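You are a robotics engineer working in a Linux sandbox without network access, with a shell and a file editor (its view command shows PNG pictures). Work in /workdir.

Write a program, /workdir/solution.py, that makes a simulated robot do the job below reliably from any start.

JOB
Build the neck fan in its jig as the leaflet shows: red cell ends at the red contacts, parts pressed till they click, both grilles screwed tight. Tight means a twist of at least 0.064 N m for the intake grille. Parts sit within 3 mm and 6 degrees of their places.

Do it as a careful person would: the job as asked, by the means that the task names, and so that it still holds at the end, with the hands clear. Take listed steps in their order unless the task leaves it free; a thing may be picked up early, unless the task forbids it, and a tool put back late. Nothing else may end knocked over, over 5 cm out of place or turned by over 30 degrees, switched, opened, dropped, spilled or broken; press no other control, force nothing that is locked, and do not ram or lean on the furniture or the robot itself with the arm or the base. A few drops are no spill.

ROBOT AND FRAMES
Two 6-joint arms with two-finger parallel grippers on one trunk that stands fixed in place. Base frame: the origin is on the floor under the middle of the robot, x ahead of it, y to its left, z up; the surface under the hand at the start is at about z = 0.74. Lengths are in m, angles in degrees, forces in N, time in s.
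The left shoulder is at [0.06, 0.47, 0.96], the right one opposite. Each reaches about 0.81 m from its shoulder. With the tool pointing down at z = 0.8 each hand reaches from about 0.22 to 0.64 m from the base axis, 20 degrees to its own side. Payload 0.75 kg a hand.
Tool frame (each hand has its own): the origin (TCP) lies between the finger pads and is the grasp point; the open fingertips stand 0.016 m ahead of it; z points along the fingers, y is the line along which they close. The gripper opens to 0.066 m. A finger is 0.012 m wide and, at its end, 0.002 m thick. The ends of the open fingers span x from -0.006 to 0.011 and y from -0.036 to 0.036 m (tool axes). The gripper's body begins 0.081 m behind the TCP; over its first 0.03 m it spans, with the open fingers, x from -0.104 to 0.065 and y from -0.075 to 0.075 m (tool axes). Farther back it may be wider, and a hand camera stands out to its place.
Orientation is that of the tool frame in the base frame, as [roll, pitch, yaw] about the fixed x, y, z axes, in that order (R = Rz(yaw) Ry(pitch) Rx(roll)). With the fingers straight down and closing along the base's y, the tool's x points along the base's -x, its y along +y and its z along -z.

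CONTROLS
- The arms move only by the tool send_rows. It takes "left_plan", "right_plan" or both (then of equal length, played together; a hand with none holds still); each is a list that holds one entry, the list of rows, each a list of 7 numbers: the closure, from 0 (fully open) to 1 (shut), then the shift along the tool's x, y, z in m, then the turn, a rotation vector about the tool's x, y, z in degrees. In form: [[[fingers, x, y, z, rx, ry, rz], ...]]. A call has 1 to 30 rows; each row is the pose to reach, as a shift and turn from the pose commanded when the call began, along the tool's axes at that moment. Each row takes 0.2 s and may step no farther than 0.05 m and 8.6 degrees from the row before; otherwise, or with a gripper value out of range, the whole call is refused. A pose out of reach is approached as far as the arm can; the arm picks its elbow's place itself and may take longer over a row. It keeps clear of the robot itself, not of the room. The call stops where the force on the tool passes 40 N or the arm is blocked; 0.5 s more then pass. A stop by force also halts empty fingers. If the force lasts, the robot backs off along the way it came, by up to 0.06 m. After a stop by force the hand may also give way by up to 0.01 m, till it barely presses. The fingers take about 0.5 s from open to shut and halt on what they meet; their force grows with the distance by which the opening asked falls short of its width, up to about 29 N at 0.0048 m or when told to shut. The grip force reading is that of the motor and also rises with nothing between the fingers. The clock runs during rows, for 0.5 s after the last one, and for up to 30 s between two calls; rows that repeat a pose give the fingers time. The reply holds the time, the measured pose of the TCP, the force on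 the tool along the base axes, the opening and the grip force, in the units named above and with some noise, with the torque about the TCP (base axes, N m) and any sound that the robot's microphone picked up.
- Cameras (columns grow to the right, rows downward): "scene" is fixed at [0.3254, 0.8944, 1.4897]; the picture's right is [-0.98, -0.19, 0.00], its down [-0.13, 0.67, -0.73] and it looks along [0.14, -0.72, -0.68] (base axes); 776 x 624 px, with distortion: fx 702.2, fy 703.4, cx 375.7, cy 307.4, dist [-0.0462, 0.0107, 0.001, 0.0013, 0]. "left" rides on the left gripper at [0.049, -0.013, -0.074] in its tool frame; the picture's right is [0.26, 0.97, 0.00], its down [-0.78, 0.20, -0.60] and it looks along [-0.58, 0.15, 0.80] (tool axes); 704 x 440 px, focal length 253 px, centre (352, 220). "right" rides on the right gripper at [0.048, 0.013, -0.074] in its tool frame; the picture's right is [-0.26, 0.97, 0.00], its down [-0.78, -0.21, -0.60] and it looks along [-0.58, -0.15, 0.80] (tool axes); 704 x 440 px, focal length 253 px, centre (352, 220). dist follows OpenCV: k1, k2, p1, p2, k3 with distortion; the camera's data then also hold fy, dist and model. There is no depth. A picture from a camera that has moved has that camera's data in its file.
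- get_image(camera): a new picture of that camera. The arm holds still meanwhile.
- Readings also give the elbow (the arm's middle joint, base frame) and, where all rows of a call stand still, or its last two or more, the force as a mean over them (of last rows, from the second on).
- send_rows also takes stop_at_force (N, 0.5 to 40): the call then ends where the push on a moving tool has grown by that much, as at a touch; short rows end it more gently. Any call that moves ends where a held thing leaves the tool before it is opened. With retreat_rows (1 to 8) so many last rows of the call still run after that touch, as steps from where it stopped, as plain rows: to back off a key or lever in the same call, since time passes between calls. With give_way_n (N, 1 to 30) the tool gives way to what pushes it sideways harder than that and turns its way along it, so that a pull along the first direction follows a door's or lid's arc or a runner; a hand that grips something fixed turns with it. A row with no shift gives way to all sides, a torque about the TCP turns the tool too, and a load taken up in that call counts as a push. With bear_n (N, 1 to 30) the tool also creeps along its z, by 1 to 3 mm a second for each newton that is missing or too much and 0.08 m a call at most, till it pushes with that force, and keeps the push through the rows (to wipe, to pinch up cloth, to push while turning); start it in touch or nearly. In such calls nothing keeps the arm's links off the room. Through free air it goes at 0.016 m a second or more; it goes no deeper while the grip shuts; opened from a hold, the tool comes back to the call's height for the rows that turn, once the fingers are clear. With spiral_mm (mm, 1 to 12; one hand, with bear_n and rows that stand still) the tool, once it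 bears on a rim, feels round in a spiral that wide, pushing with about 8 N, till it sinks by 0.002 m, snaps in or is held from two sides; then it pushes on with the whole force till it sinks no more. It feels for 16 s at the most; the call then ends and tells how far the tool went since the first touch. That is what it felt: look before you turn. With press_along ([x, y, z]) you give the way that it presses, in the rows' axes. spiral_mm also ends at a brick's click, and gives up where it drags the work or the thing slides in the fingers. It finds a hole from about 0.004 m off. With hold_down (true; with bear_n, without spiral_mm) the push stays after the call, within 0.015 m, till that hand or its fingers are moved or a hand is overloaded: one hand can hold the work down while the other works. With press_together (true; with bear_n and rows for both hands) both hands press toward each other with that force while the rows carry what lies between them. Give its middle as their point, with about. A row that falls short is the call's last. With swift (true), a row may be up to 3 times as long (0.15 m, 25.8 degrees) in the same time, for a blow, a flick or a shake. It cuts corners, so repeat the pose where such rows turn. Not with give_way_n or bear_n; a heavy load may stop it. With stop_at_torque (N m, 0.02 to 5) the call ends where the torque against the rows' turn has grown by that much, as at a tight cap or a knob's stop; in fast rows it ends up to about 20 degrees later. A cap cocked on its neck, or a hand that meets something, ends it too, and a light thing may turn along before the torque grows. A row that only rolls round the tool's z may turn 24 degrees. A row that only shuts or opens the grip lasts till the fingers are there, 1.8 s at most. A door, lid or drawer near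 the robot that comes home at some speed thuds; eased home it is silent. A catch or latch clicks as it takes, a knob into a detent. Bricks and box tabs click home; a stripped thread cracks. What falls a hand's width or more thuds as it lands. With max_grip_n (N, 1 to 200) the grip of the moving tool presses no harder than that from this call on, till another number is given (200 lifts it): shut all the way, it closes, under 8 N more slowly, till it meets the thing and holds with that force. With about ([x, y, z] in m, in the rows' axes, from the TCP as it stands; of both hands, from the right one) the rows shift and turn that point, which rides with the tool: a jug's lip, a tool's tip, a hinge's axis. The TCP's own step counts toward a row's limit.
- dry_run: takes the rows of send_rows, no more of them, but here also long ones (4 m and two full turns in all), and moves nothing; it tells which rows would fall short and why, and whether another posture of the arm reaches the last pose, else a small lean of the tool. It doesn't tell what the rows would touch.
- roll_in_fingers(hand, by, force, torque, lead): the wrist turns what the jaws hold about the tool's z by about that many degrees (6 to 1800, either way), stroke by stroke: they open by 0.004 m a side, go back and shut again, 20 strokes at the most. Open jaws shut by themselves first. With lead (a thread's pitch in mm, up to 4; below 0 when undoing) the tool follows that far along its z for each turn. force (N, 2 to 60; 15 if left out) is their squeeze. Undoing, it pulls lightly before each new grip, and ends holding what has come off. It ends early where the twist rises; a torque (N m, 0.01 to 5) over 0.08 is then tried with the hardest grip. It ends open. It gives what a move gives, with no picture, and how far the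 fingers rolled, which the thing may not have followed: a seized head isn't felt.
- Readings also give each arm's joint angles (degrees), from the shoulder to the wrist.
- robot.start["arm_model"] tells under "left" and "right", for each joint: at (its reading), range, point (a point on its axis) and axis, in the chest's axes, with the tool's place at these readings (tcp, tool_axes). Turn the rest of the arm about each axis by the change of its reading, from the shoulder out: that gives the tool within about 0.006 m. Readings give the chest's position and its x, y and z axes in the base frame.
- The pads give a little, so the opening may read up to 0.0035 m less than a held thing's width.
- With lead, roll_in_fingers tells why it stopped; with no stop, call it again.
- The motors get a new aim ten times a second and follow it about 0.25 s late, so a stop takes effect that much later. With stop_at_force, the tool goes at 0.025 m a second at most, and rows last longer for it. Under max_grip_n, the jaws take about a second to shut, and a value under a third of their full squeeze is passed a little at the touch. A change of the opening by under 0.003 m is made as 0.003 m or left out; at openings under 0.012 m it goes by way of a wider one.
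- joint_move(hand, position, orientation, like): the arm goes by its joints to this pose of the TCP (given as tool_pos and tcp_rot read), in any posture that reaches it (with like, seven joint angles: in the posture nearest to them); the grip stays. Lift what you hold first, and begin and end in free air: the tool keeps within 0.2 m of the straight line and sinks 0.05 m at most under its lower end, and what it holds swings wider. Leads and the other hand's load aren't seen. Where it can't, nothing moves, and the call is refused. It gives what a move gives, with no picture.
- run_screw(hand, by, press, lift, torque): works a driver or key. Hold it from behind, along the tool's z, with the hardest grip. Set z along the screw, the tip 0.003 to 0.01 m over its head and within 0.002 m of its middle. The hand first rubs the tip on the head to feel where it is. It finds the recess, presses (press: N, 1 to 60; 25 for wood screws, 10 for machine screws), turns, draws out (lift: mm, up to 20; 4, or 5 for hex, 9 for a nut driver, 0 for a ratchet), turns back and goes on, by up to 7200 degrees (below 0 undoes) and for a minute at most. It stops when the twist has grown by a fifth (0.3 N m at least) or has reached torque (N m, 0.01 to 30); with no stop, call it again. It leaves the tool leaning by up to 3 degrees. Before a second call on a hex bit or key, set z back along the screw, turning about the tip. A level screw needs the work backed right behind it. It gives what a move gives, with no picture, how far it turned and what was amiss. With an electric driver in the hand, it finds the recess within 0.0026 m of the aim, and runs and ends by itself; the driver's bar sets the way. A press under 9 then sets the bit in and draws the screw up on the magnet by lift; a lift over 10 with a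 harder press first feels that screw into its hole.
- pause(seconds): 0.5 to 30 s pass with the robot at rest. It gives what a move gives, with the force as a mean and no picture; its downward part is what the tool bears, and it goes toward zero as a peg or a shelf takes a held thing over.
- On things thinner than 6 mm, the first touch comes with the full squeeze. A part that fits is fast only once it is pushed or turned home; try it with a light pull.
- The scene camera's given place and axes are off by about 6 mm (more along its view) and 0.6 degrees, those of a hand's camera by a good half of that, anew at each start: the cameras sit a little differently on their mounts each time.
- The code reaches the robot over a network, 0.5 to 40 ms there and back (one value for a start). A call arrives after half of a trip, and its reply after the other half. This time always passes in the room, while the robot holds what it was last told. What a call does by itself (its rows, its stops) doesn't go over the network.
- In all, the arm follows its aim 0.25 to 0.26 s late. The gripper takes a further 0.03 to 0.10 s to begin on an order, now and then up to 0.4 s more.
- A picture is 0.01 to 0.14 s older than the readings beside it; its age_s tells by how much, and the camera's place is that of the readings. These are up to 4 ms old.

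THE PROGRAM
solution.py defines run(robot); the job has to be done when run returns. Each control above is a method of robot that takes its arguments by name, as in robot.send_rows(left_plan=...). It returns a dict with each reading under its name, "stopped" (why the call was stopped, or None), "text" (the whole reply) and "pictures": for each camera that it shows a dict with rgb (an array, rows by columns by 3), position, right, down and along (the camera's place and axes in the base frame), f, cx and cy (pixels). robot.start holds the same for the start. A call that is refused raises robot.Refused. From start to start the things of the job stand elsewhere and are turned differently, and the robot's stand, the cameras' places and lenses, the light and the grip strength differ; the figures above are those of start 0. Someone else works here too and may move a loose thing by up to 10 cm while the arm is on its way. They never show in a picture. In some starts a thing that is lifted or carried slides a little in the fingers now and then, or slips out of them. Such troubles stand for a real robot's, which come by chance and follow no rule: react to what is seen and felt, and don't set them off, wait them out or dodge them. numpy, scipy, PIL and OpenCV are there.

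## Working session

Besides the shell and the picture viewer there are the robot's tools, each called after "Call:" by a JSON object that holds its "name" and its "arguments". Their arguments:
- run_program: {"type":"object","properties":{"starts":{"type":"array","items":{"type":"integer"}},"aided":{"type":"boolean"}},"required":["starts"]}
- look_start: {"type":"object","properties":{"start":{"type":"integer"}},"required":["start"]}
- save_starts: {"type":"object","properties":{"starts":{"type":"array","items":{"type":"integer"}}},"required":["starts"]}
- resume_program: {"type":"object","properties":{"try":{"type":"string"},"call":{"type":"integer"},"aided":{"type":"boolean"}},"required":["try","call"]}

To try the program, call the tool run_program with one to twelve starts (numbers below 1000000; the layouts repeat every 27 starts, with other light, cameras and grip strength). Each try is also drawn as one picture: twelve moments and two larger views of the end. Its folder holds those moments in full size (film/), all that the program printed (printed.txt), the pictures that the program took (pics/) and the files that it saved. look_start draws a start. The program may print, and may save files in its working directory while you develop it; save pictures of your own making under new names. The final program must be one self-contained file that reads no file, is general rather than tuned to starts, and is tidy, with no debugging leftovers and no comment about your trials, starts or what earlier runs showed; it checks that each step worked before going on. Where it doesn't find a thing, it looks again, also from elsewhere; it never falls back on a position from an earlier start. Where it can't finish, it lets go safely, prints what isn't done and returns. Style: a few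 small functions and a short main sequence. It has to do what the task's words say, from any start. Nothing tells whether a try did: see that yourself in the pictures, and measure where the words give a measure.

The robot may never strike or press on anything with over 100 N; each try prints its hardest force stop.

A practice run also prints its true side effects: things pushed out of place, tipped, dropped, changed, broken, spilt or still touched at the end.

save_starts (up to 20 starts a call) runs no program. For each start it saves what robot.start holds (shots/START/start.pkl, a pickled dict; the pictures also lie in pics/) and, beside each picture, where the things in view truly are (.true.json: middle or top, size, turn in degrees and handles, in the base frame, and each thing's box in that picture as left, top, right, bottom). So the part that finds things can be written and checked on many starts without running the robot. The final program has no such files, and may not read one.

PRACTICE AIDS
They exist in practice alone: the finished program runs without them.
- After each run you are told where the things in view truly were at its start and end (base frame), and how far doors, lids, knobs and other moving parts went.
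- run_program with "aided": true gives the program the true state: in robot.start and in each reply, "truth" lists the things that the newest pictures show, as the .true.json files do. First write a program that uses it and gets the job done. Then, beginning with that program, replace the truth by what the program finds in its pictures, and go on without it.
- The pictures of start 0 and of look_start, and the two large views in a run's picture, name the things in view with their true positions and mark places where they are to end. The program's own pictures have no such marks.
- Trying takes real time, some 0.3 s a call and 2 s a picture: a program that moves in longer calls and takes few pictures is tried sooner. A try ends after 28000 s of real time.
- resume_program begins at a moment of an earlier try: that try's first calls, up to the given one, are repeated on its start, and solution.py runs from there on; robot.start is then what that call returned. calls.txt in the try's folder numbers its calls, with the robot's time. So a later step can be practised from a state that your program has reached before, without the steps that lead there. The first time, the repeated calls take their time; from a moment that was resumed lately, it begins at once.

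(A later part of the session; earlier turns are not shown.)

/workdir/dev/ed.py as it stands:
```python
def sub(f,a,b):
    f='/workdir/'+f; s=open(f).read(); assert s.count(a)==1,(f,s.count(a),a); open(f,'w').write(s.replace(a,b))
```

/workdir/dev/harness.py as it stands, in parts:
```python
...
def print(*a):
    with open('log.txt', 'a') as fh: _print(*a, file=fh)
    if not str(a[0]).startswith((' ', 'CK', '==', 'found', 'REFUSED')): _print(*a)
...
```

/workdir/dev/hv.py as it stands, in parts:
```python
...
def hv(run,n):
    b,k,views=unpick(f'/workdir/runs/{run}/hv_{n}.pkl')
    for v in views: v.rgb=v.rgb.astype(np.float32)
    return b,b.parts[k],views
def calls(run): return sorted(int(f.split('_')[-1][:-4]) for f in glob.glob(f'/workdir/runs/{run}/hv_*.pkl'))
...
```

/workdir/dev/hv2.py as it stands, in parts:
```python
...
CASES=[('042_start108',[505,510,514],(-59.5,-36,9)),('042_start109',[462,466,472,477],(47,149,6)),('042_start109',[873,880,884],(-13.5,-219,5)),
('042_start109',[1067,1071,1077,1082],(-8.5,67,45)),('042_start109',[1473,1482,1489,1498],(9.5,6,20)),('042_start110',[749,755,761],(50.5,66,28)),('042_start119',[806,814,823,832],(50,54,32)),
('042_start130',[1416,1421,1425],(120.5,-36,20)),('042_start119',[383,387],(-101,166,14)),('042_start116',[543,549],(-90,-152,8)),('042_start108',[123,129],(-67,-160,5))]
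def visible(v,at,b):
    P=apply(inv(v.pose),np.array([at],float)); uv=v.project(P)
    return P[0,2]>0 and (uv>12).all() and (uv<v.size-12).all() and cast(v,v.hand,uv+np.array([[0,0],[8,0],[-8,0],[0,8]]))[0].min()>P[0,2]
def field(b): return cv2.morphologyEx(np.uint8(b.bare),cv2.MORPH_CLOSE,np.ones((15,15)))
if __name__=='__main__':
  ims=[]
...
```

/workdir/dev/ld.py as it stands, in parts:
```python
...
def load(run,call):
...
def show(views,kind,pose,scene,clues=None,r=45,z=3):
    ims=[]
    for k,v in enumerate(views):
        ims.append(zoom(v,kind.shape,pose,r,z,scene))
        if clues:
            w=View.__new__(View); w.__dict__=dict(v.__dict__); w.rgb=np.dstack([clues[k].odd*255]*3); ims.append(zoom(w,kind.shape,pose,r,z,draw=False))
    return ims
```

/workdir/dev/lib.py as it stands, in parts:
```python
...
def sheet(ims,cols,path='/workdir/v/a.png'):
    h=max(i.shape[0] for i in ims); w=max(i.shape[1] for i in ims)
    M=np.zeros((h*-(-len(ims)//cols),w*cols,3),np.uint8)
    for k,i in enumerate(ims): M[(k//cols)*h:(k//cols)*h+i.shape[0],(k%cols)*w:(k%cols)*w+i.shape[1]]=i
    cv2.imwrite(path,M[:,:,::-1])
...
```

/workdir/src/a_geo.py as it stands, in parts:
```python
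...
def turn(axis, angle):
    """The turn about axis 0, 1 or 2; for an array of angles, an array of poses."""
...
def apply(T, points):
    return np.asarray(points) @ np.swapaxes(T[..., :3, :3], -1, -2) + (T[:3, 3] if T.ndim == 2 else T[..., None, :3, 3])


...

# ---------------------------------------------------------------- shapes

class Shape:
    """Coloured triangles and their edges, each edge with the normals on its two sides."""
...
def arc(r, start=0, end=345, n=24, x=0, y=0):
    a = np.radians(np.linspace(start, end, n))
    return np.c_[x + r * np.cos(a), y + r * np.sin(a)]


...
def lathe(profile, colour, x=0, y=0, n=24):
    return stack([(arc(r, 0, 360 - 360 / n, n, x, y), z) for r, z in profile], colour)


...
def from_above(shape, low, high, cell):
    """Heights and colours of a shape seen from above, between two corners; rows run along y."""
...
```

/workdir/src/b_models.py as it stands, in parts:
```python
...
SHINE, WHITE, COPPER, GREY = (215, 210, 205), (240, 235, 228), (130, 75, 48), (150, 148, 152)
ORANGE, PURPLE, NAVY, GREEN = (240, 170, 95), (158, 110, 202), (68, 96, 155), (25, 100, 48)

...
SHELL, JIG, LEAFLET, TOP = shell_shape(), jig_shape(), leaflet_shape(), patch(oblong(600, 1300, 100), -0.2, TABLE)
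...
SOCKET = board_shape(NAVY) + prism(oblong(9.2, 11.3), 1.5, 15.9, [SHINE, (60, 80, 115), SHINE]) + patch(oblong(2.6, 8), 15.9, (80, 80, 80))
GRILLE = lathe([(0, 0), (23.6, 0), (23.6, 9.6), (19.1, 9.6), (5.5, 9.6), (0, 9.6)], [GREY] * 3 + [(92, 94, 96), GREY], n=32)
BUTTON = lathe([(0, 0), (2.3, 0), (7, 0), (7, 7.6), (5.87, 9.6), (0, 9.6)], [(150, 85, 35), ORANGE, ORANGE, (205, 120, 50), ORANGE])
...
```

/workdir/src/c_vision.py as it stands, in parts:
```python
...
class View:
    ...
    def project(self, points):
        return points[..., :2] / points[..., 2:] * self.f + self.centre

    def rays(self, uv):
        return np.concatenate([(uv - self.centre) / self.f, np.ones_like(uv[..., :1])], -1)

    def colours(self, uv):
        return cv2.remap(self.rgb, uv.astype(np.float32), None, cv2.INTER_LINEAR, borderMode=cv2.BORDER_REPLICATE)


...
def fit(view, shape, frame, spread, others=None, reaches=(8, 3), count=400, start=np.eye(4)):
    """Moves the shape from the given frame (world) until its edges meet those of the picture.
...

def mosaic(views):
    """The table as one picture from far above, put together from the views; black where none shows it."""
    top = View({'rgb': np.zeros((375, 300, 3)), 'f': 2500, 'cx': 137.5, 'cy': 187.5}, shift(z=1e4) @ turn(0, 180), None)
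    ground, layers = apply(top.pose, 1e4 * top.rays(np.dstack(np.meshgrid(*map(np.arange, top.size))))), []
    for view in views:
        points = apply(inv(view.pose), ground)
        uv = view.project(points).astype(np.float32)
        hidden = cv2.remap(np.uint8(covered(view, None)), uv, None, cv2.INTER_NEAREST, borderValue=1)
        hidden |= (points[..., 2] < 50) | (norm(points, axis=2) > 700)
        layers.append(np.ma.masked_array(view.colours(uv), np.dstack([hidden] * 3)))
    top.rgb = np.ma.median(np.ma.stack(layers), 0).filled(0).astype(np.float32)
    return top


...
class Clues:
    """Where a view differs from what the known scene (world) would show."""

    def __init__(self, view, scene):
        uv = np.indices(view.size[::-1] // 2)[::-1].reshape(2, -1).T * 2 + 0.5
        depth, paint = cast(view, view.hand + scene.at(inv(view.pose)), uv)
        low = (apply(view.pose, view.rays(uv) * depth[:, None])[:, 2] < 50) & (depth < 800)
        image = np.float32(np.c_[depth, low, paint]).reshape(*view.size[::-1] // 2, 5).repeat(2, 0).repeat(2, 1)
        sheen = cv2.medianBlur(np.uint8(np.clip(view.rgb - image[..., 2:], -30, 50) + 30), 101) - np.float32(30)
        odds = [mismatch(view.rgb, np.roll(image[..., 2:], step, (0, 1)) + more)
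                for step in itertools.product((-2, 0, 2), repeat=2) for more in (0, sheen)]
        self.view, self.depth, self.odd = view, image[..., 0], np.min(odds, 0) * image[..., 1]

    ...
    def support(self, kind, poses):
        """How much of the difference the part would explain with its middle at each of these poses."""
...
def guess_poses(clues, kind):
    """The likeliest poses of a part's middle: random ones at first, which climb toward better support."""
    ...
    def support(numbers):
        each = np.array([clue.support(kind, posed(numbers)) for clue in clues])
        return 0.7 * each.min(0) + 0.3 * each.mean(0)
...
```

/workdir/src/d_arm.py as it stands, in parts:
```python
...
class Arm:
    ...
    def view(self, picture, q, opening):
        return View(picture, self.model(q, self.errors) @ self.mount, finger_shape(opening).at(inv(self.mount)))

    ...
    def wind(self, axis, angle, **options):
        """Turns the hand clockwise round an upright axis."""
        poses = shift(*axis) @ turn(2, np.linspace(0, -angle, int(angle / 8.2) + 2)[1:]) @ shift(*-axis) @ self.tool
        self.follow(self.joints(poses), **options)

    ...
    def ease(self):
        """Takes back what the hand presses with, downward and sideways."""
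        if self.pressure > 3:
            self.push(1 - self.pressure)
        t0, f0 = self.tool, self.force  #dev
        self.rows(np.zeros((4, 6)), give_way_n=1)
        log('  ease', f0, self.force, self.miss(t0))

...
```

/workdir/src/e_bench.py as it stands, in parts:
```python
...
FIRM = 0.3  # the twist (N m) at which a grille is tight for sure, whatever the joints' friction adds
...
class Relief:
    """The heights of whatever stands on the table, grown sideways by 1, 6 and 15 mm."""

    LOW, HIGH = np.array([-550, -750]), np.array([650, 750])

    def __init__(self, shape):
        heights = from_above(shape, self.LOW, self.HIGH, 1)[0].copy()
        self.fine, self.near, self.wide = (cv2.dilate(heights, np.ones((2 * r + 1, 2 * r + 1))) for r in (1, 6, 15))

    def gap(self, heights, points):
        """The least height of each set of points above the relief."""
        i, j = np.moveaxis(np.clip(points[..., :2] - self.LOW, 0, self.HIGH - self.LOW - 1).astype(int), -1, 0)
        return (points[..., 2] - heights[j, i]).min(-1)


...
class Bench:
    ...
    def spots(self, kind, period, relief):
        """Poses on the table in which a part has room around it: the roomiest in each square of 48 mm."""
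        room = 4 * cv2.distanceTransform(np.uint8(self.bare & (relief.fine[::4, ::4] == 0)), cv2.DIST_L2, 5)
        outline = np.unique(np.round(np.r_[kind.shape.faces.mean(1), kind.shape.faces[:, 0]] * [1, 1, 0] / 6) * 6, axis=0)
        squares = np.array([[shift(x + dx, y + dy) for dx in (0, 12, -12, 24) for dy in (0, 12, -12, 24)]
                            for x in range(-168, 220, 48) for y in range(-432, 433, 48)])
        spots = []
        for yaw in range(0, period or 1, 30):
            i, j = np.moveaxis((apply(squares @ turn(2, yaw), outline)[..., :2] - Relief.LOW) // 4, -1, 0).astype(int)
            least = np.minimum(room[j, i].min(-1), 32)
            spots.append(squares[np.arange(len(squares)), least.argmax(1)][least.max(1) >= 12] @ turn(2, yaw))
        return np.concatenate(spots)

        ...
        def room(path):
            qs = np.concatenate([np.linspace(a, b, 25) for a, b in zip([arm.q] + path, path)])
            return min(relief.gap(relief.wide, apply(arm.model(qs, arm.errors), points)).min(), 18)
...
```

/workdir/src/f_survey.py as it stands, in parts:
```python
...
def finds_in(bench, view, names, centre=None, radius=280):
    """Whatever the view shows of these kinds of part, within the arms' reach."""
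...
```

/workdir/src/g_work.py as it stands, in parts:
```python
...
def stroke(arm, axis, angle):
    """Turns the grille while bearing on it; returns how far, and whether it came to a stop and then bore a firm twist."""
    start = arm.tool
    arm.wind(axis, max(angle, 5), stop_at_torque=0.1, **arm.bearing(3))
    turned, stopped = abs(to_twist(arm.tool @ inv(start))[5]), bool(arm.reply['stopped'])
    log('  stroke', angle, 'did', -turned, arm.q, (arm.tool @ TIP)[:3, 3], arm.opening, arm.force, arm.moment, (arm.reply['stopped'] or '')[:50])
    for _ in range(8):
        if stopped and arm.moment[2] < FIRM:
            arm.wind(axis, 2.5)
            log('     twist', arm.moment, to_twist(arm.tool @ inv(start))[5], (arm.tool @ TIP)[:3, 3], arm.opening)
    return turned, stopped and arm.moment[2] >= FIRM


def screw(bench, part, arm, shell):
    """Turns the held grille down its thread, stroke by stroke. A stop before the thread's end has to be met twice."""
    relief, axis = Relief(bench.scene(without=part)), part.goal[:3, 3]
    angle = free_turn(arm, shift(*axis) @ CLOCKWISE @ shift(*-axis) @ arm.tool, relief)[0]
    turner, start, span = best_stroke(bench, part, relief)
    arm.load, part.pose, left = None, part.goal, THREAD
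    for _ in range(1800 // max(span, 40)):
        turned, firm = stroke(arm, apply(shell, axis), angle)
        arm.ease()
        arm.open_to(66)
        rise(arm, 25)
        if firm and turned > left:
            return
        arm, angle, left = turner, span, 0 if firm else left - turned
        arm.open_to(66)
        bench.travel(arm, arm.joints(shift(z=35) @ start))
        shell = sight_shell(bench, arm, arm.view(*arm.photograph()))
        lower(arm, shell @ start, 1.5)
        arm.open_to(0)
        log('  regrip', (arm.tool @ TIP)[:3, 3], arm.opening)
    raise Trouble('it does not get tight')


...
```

```bash
cd /workdir; python - <<'E'
import sys; sys.path.insert(0,'dev')
from ed import sub
sub('src/g_work.py',"        turned, firm = stroke(arm, apply(shell, axis), angle)\n        arm.ease()\n","        turned, firm = stroke(arm, apply(shell, axis), angle)\n")
sub('src/g_work.py',"""    for _ in range(8):
        if stopped and arm.moment[2] < FIRM:
            arm.wind(axis, 2.5)""","""    for _ in range(10):
        if stopped and arm.moment[2] < FIRM:
            arm.wind(axis, 2)""")
E
python dev/sm.py 042_start109 042_start116 042_start120 | cut -c1-330; grep -h "closer\|hunt" runs/042_start109/log.txt | head -60
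```

```text
##### 042_start109
56 motor L -96,65,0>F 8/8 w22.3 c20.8 t(1.2,-0.8,0.4) P17!
111 motor R -54,-155,0>F 8/8 w22.3 c20.8 t(1.6,1.5,8.0) s(0.2,0.3,-0.2) P13!
167 impell R -76,-344,0>-132,-60 0/0 w44.2 c42.3
201 impell L -133,-61,0>F 0/0 w44.2 c40.8 t(0.9,-0.5,17.7) s(0.5,-0.4,-0.1) P18!
258 impell R -3,-380,0>F 0/0 w44.2 c42.8 t(1.1,0.8,-1.4) P18!
308 cell L -91,184,15>F 0/0 w18.2 c17.0 t(0.7,-0.4,5.2) s(0.8,0.1,1.1) P!
352 cell L -103,142,10>-108,24 1/0 w18.2 c17.0
385 cell R -108,24,9>F 8/8 w18.2 c17.0 t(0.6,1.1,5.8) s(0.3,0.5,-0.1) P!
429 switch L 1,139,10>-83,294 0/0 w23 c21.5 {[ 453 STOPPED stopped in row 7 (left hand): the held thing left the tool; the commanded pose is now the measur} **switch board: it slipped out of the fingers **switch board: it was not found
562 switch L 46,150,10>-83,294 0/0 w23 c21.7
595 switch L -82,295,7>-90,-153 40/38 w23 c21.7
628 switch R -90,-155,0>F 24/24 w12 c10.7 t(0.8,0.6,1.0) P14!
678 charge L -90,-30,0>F 16/16 w11.3 c10.7 t(0.5,-0.0,2.5) s(0.8,-0.3,1.0) P!
722 socket L 113,218,0>F 0/0 w56.37 c56.0 t(1.4,-1.2,4.0) s(-1.1,1.4,0.9) P24!
773 button L 28,334,-1>-108,-48 0/0 w56.37 c56.0
809 button R -108,-48,0>F 0/0 w56.37 c56.0 t(1.1,0.5,1.0) P8!
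862 grille R 57,-192,0>-84,0 0/0 w47.2 **grille: it is not where it was
865 grille R -12,-217,7>-106,-124 38/50 w47.2 c46.7
919 grille L -105,-123,23>-22,287 24/36 w47.2 c45.2
958 grille L -21,287,0>F 0/0 w47.2 c45.5 t(1.1,-0.9,5.5) s(2.4,-1.9,5.4) t(0.8,-1.2,5.8) s(3.3,-2.6,5.8) t(0.5,-0.9,6.3) s(-1.8,-0.4,5.9) {[ 1058 STOPPED stopped in row 7 (left hand): the held thing left the tool; the commanded pose is now the measu} **grille: it slipped out of the fingers **grille: it was not found
1149 grille R 39,-299,0>F 24/24 w47.2 c45.5 t(0.3,0.5,14.4) s(5.1,-1.8,13.5) t(0.3,1.5,15.1) s(0.8,4.1,14.7) t(0.7,2.2,14.4) s(2.5,3.4,13.8) **grille: it does not go in
1238 grille R 24,-240,0>-84,0 0/0 w47.2 c46.7
1289 grille L -83,2,0>F 0/0 w47.2 c45.5 t(0.5,-0.9,14.1) s(5.5,-2.4,7.8) s(6.9,-2.6,5.7) t(-0.2,0.4,1.3) ~120 ~169 ~170 ~169 ~169 ~170 ~111.. **grille: it was not found **Stopped: the grille could not be fitted. **Not done: grille, pad, button **wall 5408 cpu 1504
##### 042_start116
56 motor R -92,-262,-1>-48,-156 0/0 w22.3 c20.5
91 motor L -48,-156,0>F 8/8 w22.3 c20.5 t(-0.1,0.4,-0.3) P14!
156 motor R 256,-268,0>F 8/8 w22.3 c20.5 t(1.8,1.8,7.8) s(2.2,2.1,-0.1) P14!
231 impell L -101,2,-1>F 8/8 w44.2 c42.8 t(0.1,-0.3,-0.1) P17!
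281 impell R 12,-256,0>F 8/8 w44.2 c41.8 t(2.1,2.7,19.0) s(1.8,2.5,18.5) t(0.8,0.5,18.4) s(0.7,-0.3,0.6) P17!
349 cell L -95,230,9>F 8/8 w18.2 c17.0 t(1.2,-0.9,5.7) s(0.8,0.2,-0.4) P!
391 cell L -93,185,10>F 12/0 w18.2 c17.0 t(-0.5,-0.6,3.7) s(-0.5,-0.9,-1.1) P!
434 switch L -67,328,10>213,426 40/38 w23 c21.7
470 switch L 215,427,0>F 0/0 w12 c10.7 t(0.7,-0.2,-0.8) P14!
528 charge L -90,-157,0>216,432 16/16 w9.2 **charge board: it is not where it was
531 charge R -90,-152,0>-24,-156 24/24 w9.2 c8.8
586 charge L -23,-154,0>F 0/0 w11.3 c10.7 t(1.7,-0.0,0.1) P15!
641 socket L 109,180,0>F 0/0 w53.03 c52.5 t(0.5,-0.0,1.5) s(0.9,-0.1,1.2) P18!
693 button L 123,267,0>F 0/0 w48.87 c48.5 t(0.1,1.0,0.1) P9!
737 grille L 67,-182,0>F 16/16 w47.2 c46.7 t(1.2,-0.5,1.7) s(1.3,-0.2,1.4) ~170 ~170 ~170 ~170 ~170 ~170 ~62..
897 grille R 127,-363,0>F 8/8 w47.2 c46.2 t(0.8,1.3,0.1) ~109 ~170 ~170 ~170 ~170 ~170 ~120..
1057 pad R 182,-235,0>-36,-204 0/0 w24.2 c23.5
1097 pad L -37,-204,0>F 0/0 w24.2 c23.8 t(0.6,0.2,0.8) P16x lies 0.79 [ 0.56 -1.08  3.64 -3.45 -1.   -0.22]
1147 button R -90,-328,0>F 24/24 w14.3 c12.7 t(0.4,0.1,-4.6) P1! **The neck fan is built. **wall 2208 cpu 262
##### 042_start120
56 motor L -133,-114,0>F 16/16 w22.3 c20.7 t(-0.2,-0.3,-0.3) P15!
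124 motor R -8,-278,-1>F 8/8 w22.3 c20.7 t(0.9,1.6,8.8) s(0.7,0.4,0.3) P16!
187 impell R -79,-199,0>-108,-48 0/0 w44.2 c42.8
221 impell L -108,-48,0>F 0/0 w44.2 c42.8 t(0.6,-3.0,18.7) s(1.2,-1.3,-0.5) P19!
277 impell R -48,-379,0>F 0/0 w44.2 c41.1 t(0.7,1.2,-0.7) P18!
331 cell L -73,218,10>F 1/0 w18.2 c17.0 t(0.5,-0.9,5.1) s(0.4,-1.0,1.1) P!
381 cell L -72,173,10>-144,-48 0/0 w18.2 c17.0
416 cell R -143,-47,9>F 8/8 w18.2 c17.0 t(0.3,1.4,5.4) s(0.1,0.9,-0.9) P!
459 switch R 23,-177,10>24,-246 40/38 w23 c21.8
500 switch R 28,-247,0>F 32/32 w12 c10.9 t(0.8,0.4,0.3) P15!
554 charge L -121,101,0>F 16/16 w11.3 c10.9 t(0.2,-0.8,-0.2) P14!
604 socket L 58,239,0>F 0/0 w56.37 c56.1 t(-0.3,-0.1,1.5) P26!
655 button L -7,322,-1>-108,0 0/0 w56.37 c56.1
688 button R -109,1,0>F 8/8 w56.37 c55.8 t(0.8,0.6,2.5) s(-1.0,0.2,-1.1) P!
737 grille R 106,-236,0>-108,-48 0/0 w47.2 c45.6
769 grille L -108,-48,0>F 0/0 w47.2 c45.6 t(0.7,-0.3,2.1) s(1.4,2.1,-0.0) ~159 ~170 ~170 ~170 ~170 ~170 ~52..
933 grille R 158,-395,0>F 0/0 w47.2 c46.6 t(0.8,0.3,1.4) ~160 ~170 ~169 ~170 ~170 ~170 ~70.
1096 pad R 198,-228,0>-84,-168 16/16 w24.2 c23.8
1136 pad L -84,-168,0>F 24/24 w24.2 c23.8 t(0.8,-0.5,0.8) P16x lies 0.82 [-0.53  0.83  2.22  0.48 -0.17  0.2 ]
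1189 button R -113,-279,0>F 24/24 w14.3 c12.6 t(0.7,0.5,-3.3) P14! **The neck fan is built. **wall 2209 cpu 259
  hunt [  8.99 140.98] 0.07 [ 44.62 149.41   8.19  94.22  72.35 -66.48]
  closer 0.11 [ 44.07 149.36   8.84  68.79 -89.23  51.76]
  hunt [-70   0] 0.16 [ 43.59 148.22  10.46  95.15  73.7  -66.56]
  closer 0.1 [  43.45  147.75    8.02  -19.66 -129.23  111.38]
  hunt [130   0] 0.07 [288.44  42.68  32.26  -9.38 -47.74 -20.73]
  closer 0 False
  hunt [ -70 -220] 0.12 [282.88  -2.62  22.02 -12.37  13.83 -65.44]
  closer 0 False
  hunt [ 130 -220] 0.0 [ 363.83 -292.26    6.61    1.23  -50.96  103.33]
  hunt [-70 220] 0.05 [282.25  -9.37  23.22 -22.89  23.82 -19.44]
  hunt [130 220] 0.08 [  44.8   148.75    6.81  -21.77 -131.95  104.38]
  closer 0.09 [  43.04  147.54    8.29  -15.47 -128.12  111.53]
  hunt [ -70 -420] 0.03 [ 375.96 -294.09    3.39  119.45   45.43 -116.39]
  hunt [ 130 -420] 0.01 [ 290.08 -640.79   -3.21    3.7    64.24   60.25]
  hunt [-70 420] 0.0 [ 357.36  120.05   11.39   63.05 -104.39  -27.38]
  hunt [130 420] 0.0 [341.93 110.81   1.52 -15.58 -14.69  97.65]
  hunt [  56.62 -191.78] -0.0 [ -14.32 -216.61   -3.44   -0.88   -1.45   63.66]
  hunt [-70   0] 0.24 [ -13.47 -217.75    7.59 -163.89  -74.06   -0.85]
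  closer 0.26 [ -12.07 -217.31    6.8    42.25 -173.74   -2.84]
  hunt [-6.53 67.72] 0.08 [ -6.65  63.95  39.83 105.38 138.83  -4.05]
  closer 0.03 [ -7.75  65.93  40.35 -13.21  -7.   120.53]
  hunt [-70   0] 0.22 [ -8.16  65.98  41.15   7.85 -10.46 -83.83]
  closer 0.03 [ -7.41  66.29  41.56  -7.16 -12.52  85.81]
  hunt [130   0] 0.04 [-7.07 66.38 37.38  5.02 27.13 29.86]
  hunt [ -70 -220] -0.0 [-182.2  -228.14   -2.88   44.43   42.42  101.27]
  hunt [ 130 -220] -0.0 [ -9.25  72.17  37.47  11.47  -8.04 104.88]
  hunt [-70 220] 0.01 [-104.79  141.7     0.79   30.06   32.48 -117.45]
  hunt [130 220] -0.0 [352.73 101.5   16.93  48.48 128.77 -30.58]
  hunt [ -70 -420] 0.02 [ 128.23 -634.82   10.6    53.72   68.49  -60.53]
  hunt [ 130 -420] 0.03 [ 268.06 -632.74    1.12  100.96    8.45   -3.74]
  hunt [-70 420] 0.01 [113.08 632.66   5.16 -60.48 -58.64 -69.33]
  hunt [130 420] 0.0 [359.9  107.74  11.93  94.52  98.13  -4.81]
  hunt [-70   0] 0.22 [  9.3    5.91  14.12   0.31  -0.34 103.4 ]
  closer 0.06 [  8.51   5.5   14.52   1.9   -0.02 -65.42]
  hunt [130   0] 0.21 [ 8.53  5.56 14.55  0.06 -0.33 65.67]
  closer 0.04 [  8.31   5.24  24.19  32.96 176.43   3.57]
  hunt [ -70 -220] -0.0 [-183.65 -236.01   21.05  -18.61  112.98   30.07]
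  hunt [ 130 -220] -0.0 [  3.98 -16.32  36.73 -99.95  40.78  73.53]
  hunt [-70 220] 0.01 [-104.77  140.9     2.59   24.82   48.03 -161.2 ]
  hunt [130 220] -0.0 [364.69  98.73  14.34 121.41  61.79   5.24]
  hunt [ -70 -420] 0.02 [ 128.39 -633.46   13.03   59.21   66.59  -59.68]
  hunt [ 130 -420] 0.02 [ 270.73 -632.4     1.19   81.31  -82.19   69.71]
  hunt [-70 420] 0.01 [111.4  642.38   5.73  50.11 -80.37  71.1 ]
  hunt [130 420] 0.0 [ 318.29  647.39    3.95   62.9    99.3  -107.15]
  hunt [-70   0] 0.24 [  9.27   5.83  14.3   -0.01  -0.4  116.65]
  closer 0.06 [  8.59   5.38  14.7    1.93  -0.37 -55.75]
  hunt [130   0] 0.19 [ 8.55  5.68 14.44 -0.07 -0.49 64.66]
  closer 0.06 [   8.49    5.55   14.47    1.5     2.5  -166.93]
  hunt [ -70 -220] -0.0 [-186.64 -231.94   13.39 -106.71   59.35  -55.54]
  hunt [ 130 -220] -0.0 [  -3.84    6.77   18.95 -106.41  134.29   12.47]
  hunt [-70 220] 0.01 [-104.94  139.68    0.89   33.71   23.96 -120.36]
  hunt [130 220] -0.0 [362.4  100.47   7.17 143.11 -18.08  37.75]
  hunt [ -70 -420] 0.02 [ 121.56 -634.25   10.62   76.14  -58.68   83.9 ]
  hunt [ 130 -420] 0.02 [ 269.07 -631.47    2.05   83.83  -77.12   68.52]
  hunt [-70 420] 0.01 [111.3  633.78   2.32 -12.84  65.19 129.34]
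  hunt [130 420] 0.01 [273.96 638.61  15.79  52.5  143.04 -69.66]
  hunt [-70   0] 0.23 [  9.27   5.93  14.2    0.41   0.21 -82.32]
  closer 0.05 [  8.49   5.29  14.83   1.75   0.02 -80.77]
  hunt [130   0] 0.19 [  8.61   5.54  14.48  -0.59  -0.44 156.56]
  closer 0.06 [ 8.51  5.3  14.78  0.85 -1.47 45.2 ]
```

```bash
cd /workdir/dev; export OMP_NUM_THREADS=1 OPENBLAS_NUM_THREADS=1; time python hv2.py; ls ../runs/042*/hv_* | wc -l
```

```text
042_start108 505 switch board dist 484 score 0.17 err [398. 247.  48.] tilt 34
042_start108 510 switch board dist 243 score 0.06 err [-160. -197.   42.] tilt 43
042_start109 462 switch board dist 276 score 0.09 err [ 237. -105.   33.] tilt 50
042_start109 462 switch board dist 257 score 0.13 err [ -6. -14.  -1.] tilt 91
042_start109 466 switch board dist 164 score 0.09 err [ 196. -405.   19.] tilt 107
042_start109 466 switch board dist 171 score 0.11 err [ 226. -103.   37.] tilt 56
042_start109 472 switch board dist 285 score 0.03 err [-228. -190.   19.] tilt 10
042_start109 472 switch board dist 411 score 0.14 err [ -8. -11.   6.] tilt 67
042_start109 477 switch board dist 173 score 0.06 err [ 208. -402.   29.] tilt 153
042_start109 477 switch board dist 172 score 0.15 err [ 228. -154.   24.] tilt 58
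042_start109 873 grille dist 241 score 0.50 err [-1.  4. -9.] tilt 175
042_start109 880 grille dist 445 score 0.28 err [ 2. -8. -6.] tilt 178
042_start109 880 grille dist 271 score 0.52 err [ 1.  1. -4.] tilt 179
042_start109 884 grille dist 165 score 0.45 err [ 1.  1. -4.] tilt 177
042_start109 1067 grille dist 193 score 0.30 err [-1. -1.  1.] tilt 14
042_start109 1071 grille dist 149 score 0.29 err [ 1. -2. -1.] tilt 13
042_start109 1077 grille dist 234 score 0.27 err [ 2. -1. -9.] tilt 166
042_start109 1077 grille dist 309 score 0.05 err [-168. -138.  -47.] tilt 48
042_start109 1082 grille dist 151 score 0.31 err [-0. -1.  0.] tilt 12
042_start109 1473 grille dist 284 score 0.24 err [ 1. -3. -4.] tilt 2
042_start109 1473 grille dist 296 score 0.04 err [-185.  -81.  -21.] tilt 53
042_start109 1482 grille dist 164 score 0.08 err [ 5. -4. -4.] tilt 2
042_start109 1482 grille dist 155 score 0.09 err [-110.  136.  -19.] tilt 13
042_start109 1489 grille dist 241 score 0.25 err [-1. -2. -1.] tilt 1
042_start109 1489 grille dist 259 score 0.23 err [-1.  2. -4.] tilt 179
042_start109 1498 grille dist 165 score 0.08 err [11. -7. -9.] tilt 4
042_start109 1498 grille dist 155 score 0.08 err [-111.  137.  -19.] tilt 14
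042_start110 749 socket cover dist 221 score 0.04 err [ 8.  0. -4.] tilt 5
042_start110 755 socket cover dist 281 score 0.05 err [13.  1. -1.] tilt 24
042_start110 755 socket cover dist 343 score 0.03 err [-242. -100.    1.] tilt 21
042_start110 761 socket cover dist 222 score 0.07 err [ 3. -2. -1.] tilt 1
042_start119 806 socket cover dist 214 score 0.20 err [ 2.  0. -2.] tilt 14
042_start119 814 socket cover dist 140 score 0.17 err [-0.  1. -1.] tilt 17
042_start119 823 socket cover dist 279 score 0.16 err [ 6. -2. -7.] tilt 15
042_start119 832 socket cover dist 201 score 0.15 err [ 5. -2. -8.] tilt 15
042_start119 383 cell dist 258 score 0.30 err [ -0.  -4. -13.] tilt 2
042_start119 383 cell dist 246 score 0.45 err [-0.  1. -3.] tilt 4
042_start119 387 cell dist 156 score 0.42 err [-1.  0.  1.] tilt 3
042_start116 543 charge board dist 270 score 0.39 err [-1. -3. -3.] tilt 0
042_start116 543 charge board dist 284 score 0.34 err [-1.  1. -3.] tilt 1
042_start116 549 charge board dist 164 score 0.31 err [-0. -2. -2.] tilt 0
042_start116 549 charge board dist 166 score 0.31 err [-0. -0. -3.] tilt 1
042_start108 123 motor dist 285 score 0.44 err [ 1. -3. -3.] tilt 1
042_start108 123 motor dist 322 score 0.30 err [ 0.  1. -3.] tilt 2
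042_start108 129 motor dist 181 score 0.48 err [-1. -2. -2.] tilt 1
042_start108 129 motor dist 183 score 0.46 err [-1.  0. -2.] tilt 1
739
real	2m26.730s
user	2m24.633s
sys	0m1.673s
```

View /workdir/v/a.png

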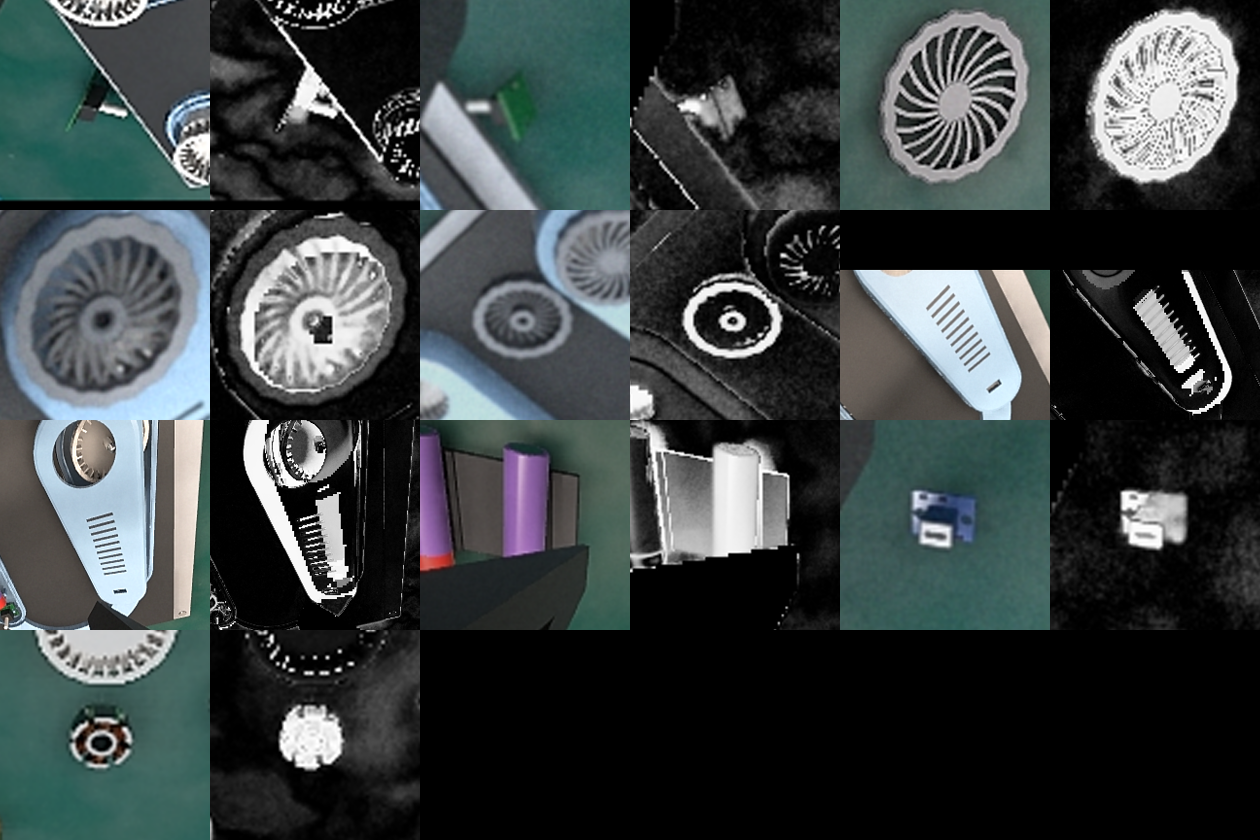

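```bash
cd /workdir/dev; python - <<'E'
from ed import sub
c='src/c_vision.py'
sub(c,'''    """Where a view differs from what the known scene (world) would show."""

    def __init__(self, view, scene):''','''    """Where a view differs from what the known scene (world) would show, within a field of marked squares."""

    def __init__(self, view, scene, field):''')
sub(c,'''        low = (apply(view.pose, view.rays(uv) * depth[:, None])[:, 2] < 50) & (depth < 800)
''','''        points = apply(view.pose, view.rays(uv) * depth[:, None])
        low = (points[:, 2] < 50) & (depth < 800) & field[cells(points, 4)]
''')
sub(c,'''def mosaic(views):''','''def holed(view, face):
    """Whether a face that looks up has a dark hole in its middle."""
    points = np.dstack([[arc(1), arc(4)], np.zeros((2, 24))])
    middle, ring = np.median(view.colours(view.project(apply(inv(view.pose) @ face, points))).sum(2), 1)
    return middle < 0.8 * ring


def mosaic(views):''')
sub('src/a_geo.py','''

# ---------------------------------------------------------------- shapes''','''

LOW, HIGH = np.array([-550, -750]), np.array([650, 750])  # the corners of all maps of the table
SQUARES = np.dstack(np.meshgrid(*(np.arange(a + 2, b, 4) for a, b in zip(LOW, HIGH))))


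def cells(points, size):
    """The rows and columns of these points in a map with squares of this size."""
    i, j = np.moveaxis(np.clip(points[..., :2] - LOW, 0, HIGH - LOW - 1).astype(int) // size, -1, 0)
    return j, i


# ---------------------------------------------------------------- shapes''')
e='src/e_bench.py'
sub(e,'''    LOW, HIGH = np.array([-550, -750]), np.array([650, 750])

''','')
sub(e,"from_above(shape, self.LOW, self.HIGH, 1)","from_above(shape, LOW, HIGH, 1)")
sub(e,'''        i, j = np.moveaxis(np.clip(points[..., :2] - self.LOW, 0, self.HIGH - self.LOW - 1).astype(int), -1, 0)
        return (points[..., 2] - heights[j, i]).min(-1)''','''        return (points[..., 2] - heights[cells(points, 1)]).min(-1)''')
sub(e,'''            i, j = np.moveaxis((apply(squares @ turn(2, yaw), outline)[..., :2] - Relief.LOW) // 4, -1, 0).astype(int)
            least = np.minimum(room[j, i].min(-1), 32)''','''            least = np.minimum(room[cells(apply(squares @ turn(2, yaw), outline), 4)].min(-1), 32)''')
sub('src/b_models.py',"GRILLE = lathe([(0, 0), (23.6, 0), (23.6, 9.6), (19.1, 9.6), (5.5, 9.6), (0, 9.6)], [GREY] * 3 + [(92, 94, 96), GREY], n=32)",
"GRILLE = lathe([(0, 0), (2.5, 0), (5.5, 0), (19.1, 0), (23.6, 0), (23.6, 9.6), (19.1, 9.6), (5.5, 9.6), (0, 9.6)],\n               [(70, 70, 72), GREY, SPOKES, GREY, GREY, GREY, SPOKES, GREY], n=32)")
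sub('src/b_models.py',"ORANGE, PURPLE, NAVY, GREEN = (240, 170, 95), (158, 110, 202), (68, 96, 155), (25, 100, 48)","ORANGE, PURPLE, NAVY, GREEN, SPOKES = (240, 170, 95), (158, 110, 202), (68, 96, 155), (25, 100, 48), (92, 94, 96)")
E
cat > hv3.py <<'E'
from hv2 import *
def weigh(bench,part,views,field):
    kind,scene=part.kind,bench.scene()
    clues,shape,finds=[Clues(v,scene+TOP,field) for v in views],kind.shape.at(inv(kind.middle)),[]
    G=[(0,p) for p in guess_poses(clues,kind)[1][:6]]+[(1,f[2]@kind.middle) for f in finds_in(bench,views[0],[part.name])]
    for src,pose in G:
        Q=[]
        for v in views*2:
            pose,q,_=fit(v,shape,pose,[1.5,1.5,1.5,4,4,4],scene,(6,3),200); Q.append(q)
        s=np.array([c.support(kind,pose[None])[0] for c in clues])
        finds.append((np.mean(Q),0.7*s.min()+0.3*s.mean(),src,pose))
    return finds
if __name__=='__main__':
  out=[]
  J=[]
  for run,ns,at in CASES:
    al=calls(run); k=al.index(ns[0])
    for n in sorted(set(ns+al[k:k+7])):
        J.append((run,n,at,ns[0]))
  for run,n,at,n0 in J[int(sys.argv[1])::2]:
        b,p,V=hv(run,n)
        if hv(run,n0)[1].name!=p.name: continue
        F=cv2.morphologyEx(np.uint8(b.bare),cv2.MORPH_CLOSE,np.ones((21,21)))>0
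        for j,v in enumerate(V[:2]):
            vis=visible(v,at,b)
            if not vis and j: continue
            R=weigh(b,p,[v],F); out.append((run,n,j,p.name,at,vis,norm(v.pose[:3,3]-at),R))
  pickle.dump(out,open(f'/tmp/hv3_{sys.argv[1]}.pkl','wb'))
E
export OMP_NUM_THREADS=1 OPENBLAS_NUM_THREADS=1; (python hv3.py 0 > /tmp/o0 2>&1 &); time python hv3.py 1; sleep 20; cat /tmp/o0; ls -la /tmp/hv3_*
```

```text
-rw-r--r-- 1 agent agent 70668 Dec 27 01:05 /tmp/hv3_0.pkl
-rw-r--r-- 1 agent agent 63898 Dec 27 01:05 /tmp/hv3_1.pkl
real	2m12.395s
user	2m9.677s
sys	0m1.328s
```

```bash
cd /workdir/dev; cat > hv4.py <<'E'
from hv2 import *
O=sorted(pickle.load(open('/tmp/hv3_0.pkl','rb'))+pickle.load(open('/tmp/hv3_1.pkl','rb')),key=lambda o:o[:3])
for run,n,j,name,at,vis,d,R in O:
    t=[r for r in R if norm(r[3][:2,3]-at[:2])<20]; f=[r for r in R if norm(r[3][:2,3]-at[:2])>=20]
    def fm(L):
        if not L: return '-'.ljust(36)
        r=max(L,key=lambda r:r[0]*r[1]); return ('q%.2f s%.2f %d %s t%.0f'%(r[0],r[1],r[2],r[3][:3,3].round().astype(int),np.degrees(np.arccos(r[3][2,2])))).ljust(36)
    best=max([r[0]*r[1] for r in f],default=0)
    if vis or best>0.02: print(run[-3:],n,name[:6],int(vis),'%3.0f'%d,fm(t),'|',fm(f) if best>0.02 else '')
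E
python hv4.py
```

```text
108 123 motor 1 285 q0.90 s0.49 0 [ -66 -163    2] t1    | q0.81 s0.03 1 [ -34 -278    4] t3   
108 123 motor 1 322 q0.80 s0.38 0 [ -65 -157    0] t1    | 
108 129 motor 1 181 q0.90 s0.55 0 [ -68 -162    3] t0    | q0.89 s0.05 1 [ -35 -279    4] t0   
108 129 motor 1 183 q0.87 s0.53 0 [ -68 -160    3] t1    | q0.87 s0.14 1 [ -34 -278    3] t0   
108 505 switch 0 507 -                                    | q0.49 s0.15 0 [173 634  -4] t139    
108 505 switch 1 484 q0.75 s0.17 0 [-58 -34  11] t89      | 
108 510 switch 0 290 -                                    | q0.19 s0.18 0 [-178   21   31] t35  
108 510 switch 1 243 q0.33 s0.05 1 [-58 -38  13] t12      | q0.18 s0.29 0 [-220 -137   51] t37  
108 514 switch 0 296 -                                    | q0.31 s0.06 0 [201 313  29] t69     
108 524 switch 1 237 -                                    | q0.24 s0.18 0 [-179 -141   25] t9   
108 524 switch 1 406 q0.42 s-0.32 1 [-54 -47   5] t109    | q0.38 s0.24 0 [-232 -141   36] t120 
108 531 switch 0 222 -                                    | q0.62 s0.08 0 [149  66  14] t45     
108 537 switch 0 410 -                                    | q0.43 s0.22 0 [ -4 619  10] t57     
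109 462 switch 1 276 -                                    | q0.59 s0.20 0 [284  47  42] t40     
109 462 switch 1 257 q0.56 s0.26 0 [ 42 136   1] t90      | 
109 466 switch 1 164 -                                    | q0.35 s0.33 0 [ 241 -253   27] t110 
109 466 switch 1 171 q0.63 s0.35 0 [ 42 138   2] t99      | q0.52 s0.24 0 [276  44  41] t55     
109 472 switch 1 285 -                                    | q0.20 s0.18 0 [-186  -51   15] t14  
109 472 switch 1 411 q0.77 s0.25 0 [ 43 141   3] t86      | q0.72 s0.23 0 [ 36 128  12] t95     
109 477 switch 1 173 -                                    | q0.24 s0.28 0 [ 251 -243   37] t143 
109 477 switch 1 172 q0.63 s0.33 0 [ 41 138   3] t99      | q0.52 s0.17 0 [271  45  43] t54     
109 482 switch 0 205 q0.63 s0.04 1 [ 41 137   5] t109     | q0.58 s0.19 0 [279  45  43] t83     
109 873 grille 0 251 -                                    | q0.34 s0.18 0 [-98 147   4] t27     
109 873 grille 1 241 q0.85 s0.51 0 [ -14 -216    0] t3    | q0.82 s0.13 1 [  37 -298    3] t2   
109 880 grille 1 445 q0.83 s0.31 0 [ -13 -224    1] t1    | 
109 880 grille 1 271 q0.82 s0.61 0 [ -13 -218    1] t1    | q0.74 s0.09 1 [  38 -298    3] t1   
109 884 grille 1 165 q0.79 s0.54 0 [ -14 -218    4] t1    | q0.74 s0.09 1 [  38 -299    4] t2   
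109 1067 grille 0 471 -                                    | q0.87 s0.13 0 [-7 63 41] t10        
109 1067 grille 1 193 q0.74 s0.37 0 [-9 66 46] t13         | 
109 1071 grille 0 406 -                                    | q0.80 s0.37 0 [-8 66 45] t12        
109 1071 grille 1 149 q0.80 s0.37 0 [-8 66 45] t12         | 
109 1071 grille 1 307 -                                    | q0.63 s0.07 0 [-10  66  38] t21     
109 1077 grille 1 437 -                                    | q0.85 s0.37 0 [-9 66 46] t12        
109 1077 grille 1 234 q0.85 s0.37 0 [-9 66 46] t12         | 
109 1077 grille 1 271 -                                    | q0.75 s0.08 1 [  38 -298    4] t2   
109 1077 grille 1 309 -                                    | q0.75 s0.08 1 [  38 -298    4] t2   
109 1082 grille 0 410 -                                    | q0.80 s0.41 0 [-9 66 45] t13        
109 1082 grille 1 151 q0.80 s0.41 0 [-9 66 45] t13         | 
109 1082 grille 1 309 -                                    | q0.53 s0.08 0 [-9 66 43] t171       
109 1088 grille 1 289 q0.86 s0.24 0 [-9 66 45] t12         | 
109 1096 grille 1 321 q0.56 s0.24 0 [-7 73 37] t20         | 
109 1473 grille 1 284 -                                    | q0.15 s0.22 0 [-181   67    9] t59  
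109 1473 grille 1 296 -                                    | q0.15 s0.25 0 [-176  -75   -3] t127 
109 1482 grille 1 164 q0.69 s0.12 0 [19 -1 12] t4          | 
109 1482 grille 1 155 -                                    | q0.27 s0.33 0 [-102  144    0] t15  
109 1489 grille 1 241 q0.88 s0.24 0 [ 8  4 19] t1          | 
109 1489 grille 1 259 q0.89 s0.33 0 [ 8  6 19] t1          | 
109 1498 grille 1 165 q0.60 s0.15 0 [24 -3  9] t4          | 
109 1498 grille 1 155 -                                    | q0.26 s0.34 0 [-101  143    1] t14  
109 1505 grille 1 314 q0.92 s0.26 0 [11  8 17] t1          | 
109 1509 grille 1 287 q0.89 s0.20 0 [ 9  7 19] t1          | 
109 1514 grille 0 414 -                                    | q0.18 s0.24 0 [-103  155   12] t126 
109 1514 grille 1 312 -                                    | q0.13 s0.30 0 [-185   84    5] t132 
110 749 socket 0 250 q0.84 s0.15 0 [54 64 26] t2          | q0.62 s0.13 0 [91 61 21] t16        
110 749 socket 1 221 q0.82 s0.09 0 [49 65 31] t6          | 
110 755 socket 1 281 q0.76 s0.05 0 [63 66 26] t24         | q0.61 s0.09 0 [78 65 24] t15        
110 755 socket 1 343 -                                    | q0.50 s0.07 0 [-190   -6   32] t32  
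110 761 socket 1 222 q0.73 s0.09 0 [53 64 28] t1          | 
110 765 socket 1 360 -                                    | q0.43 s0.06 0 [-193  -68   20] t44  
110 774 socket 0 382 -                                    | q0.87 s0.05 1 [ 88 352   8] t1      
110 774 socket 1 300 q0.86 s0.17 0 [53 64 26] t2          | 
110 778 socket 1 234 q0.70 s0.14 0 [51 68 34] t19         | 
116 543 charge 1 270 q0.85 s0.46 0 [ -91 -155    5] t0    | 
116 543 charge 1 284 q0.86 s0.40 0 [ -91 -151    5] t1    | 
116 549 charge 1 164 q0.84 s0.40 1 [ -90 -154    6] t0    | 
116 549 charge 1 166 q0.83 s0.39 1 [ -91 -152    6] t1    | 
119 383 cell 1 258 q0.75 s0.39 0 [-102  162    3] t2    | 
119 383 cell 1 246 q0.86 s0.52 0 [-101  167   11] t4    | 
119 387 cell 1 156 q0.81 s0.53 1 [-102  166   15] t3    | 
119 806 socket 1 214 q0.84 s0.23 0 [51 54 32] t18         | 
119 814 socket 1 140 q0.86 s0.22 0 [50 55 31] t17         | 
119 823 socket 1 279 q0.73 s0.22 0 [53 53 29] t16         | 
119 832 socket 1 201 q0.52 s0.21 0 [52 51 19] t21         | 
119 836 socket 1 349 q0.71 s0.05 0 [34 54 32] t25         | 
119 840 socket 0 334 q0.78 s0.06 0 [50 73 23] t21         | q0.45 s0.06 0 [-16  75  22] t27     
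119 845 socket 1 300 q0.71 s0.24 0 [52 55 24] t13         | 
130 1439 button 1 391 q0.81 s0.62 0 [125 -39  17] t20      | 
```

```bash
cd /workdir/dev; python - <<'E'
from hv2 import *
ims=[]
for run,n in (('042_start108',505),('042_start109',462),('042_start110',749),('042_start119',806)):
    b,p,V=hv(run,n); F=cv2.morphologyEx(np.uint8(b.bare),cv2.MORPH_CLOSE,np.ones((21,21)))>0
    R=Relief(b.furniture).fine[::4,::4]
    ims.append(np.dstack([np.uint8(F)*120+np.uint8(b.bare)*100,np.uint8(b.bare)*200,np.uint8(R>50)*255])[::-1])
sheet(ims,4)
E
```

```text
(no output)
```

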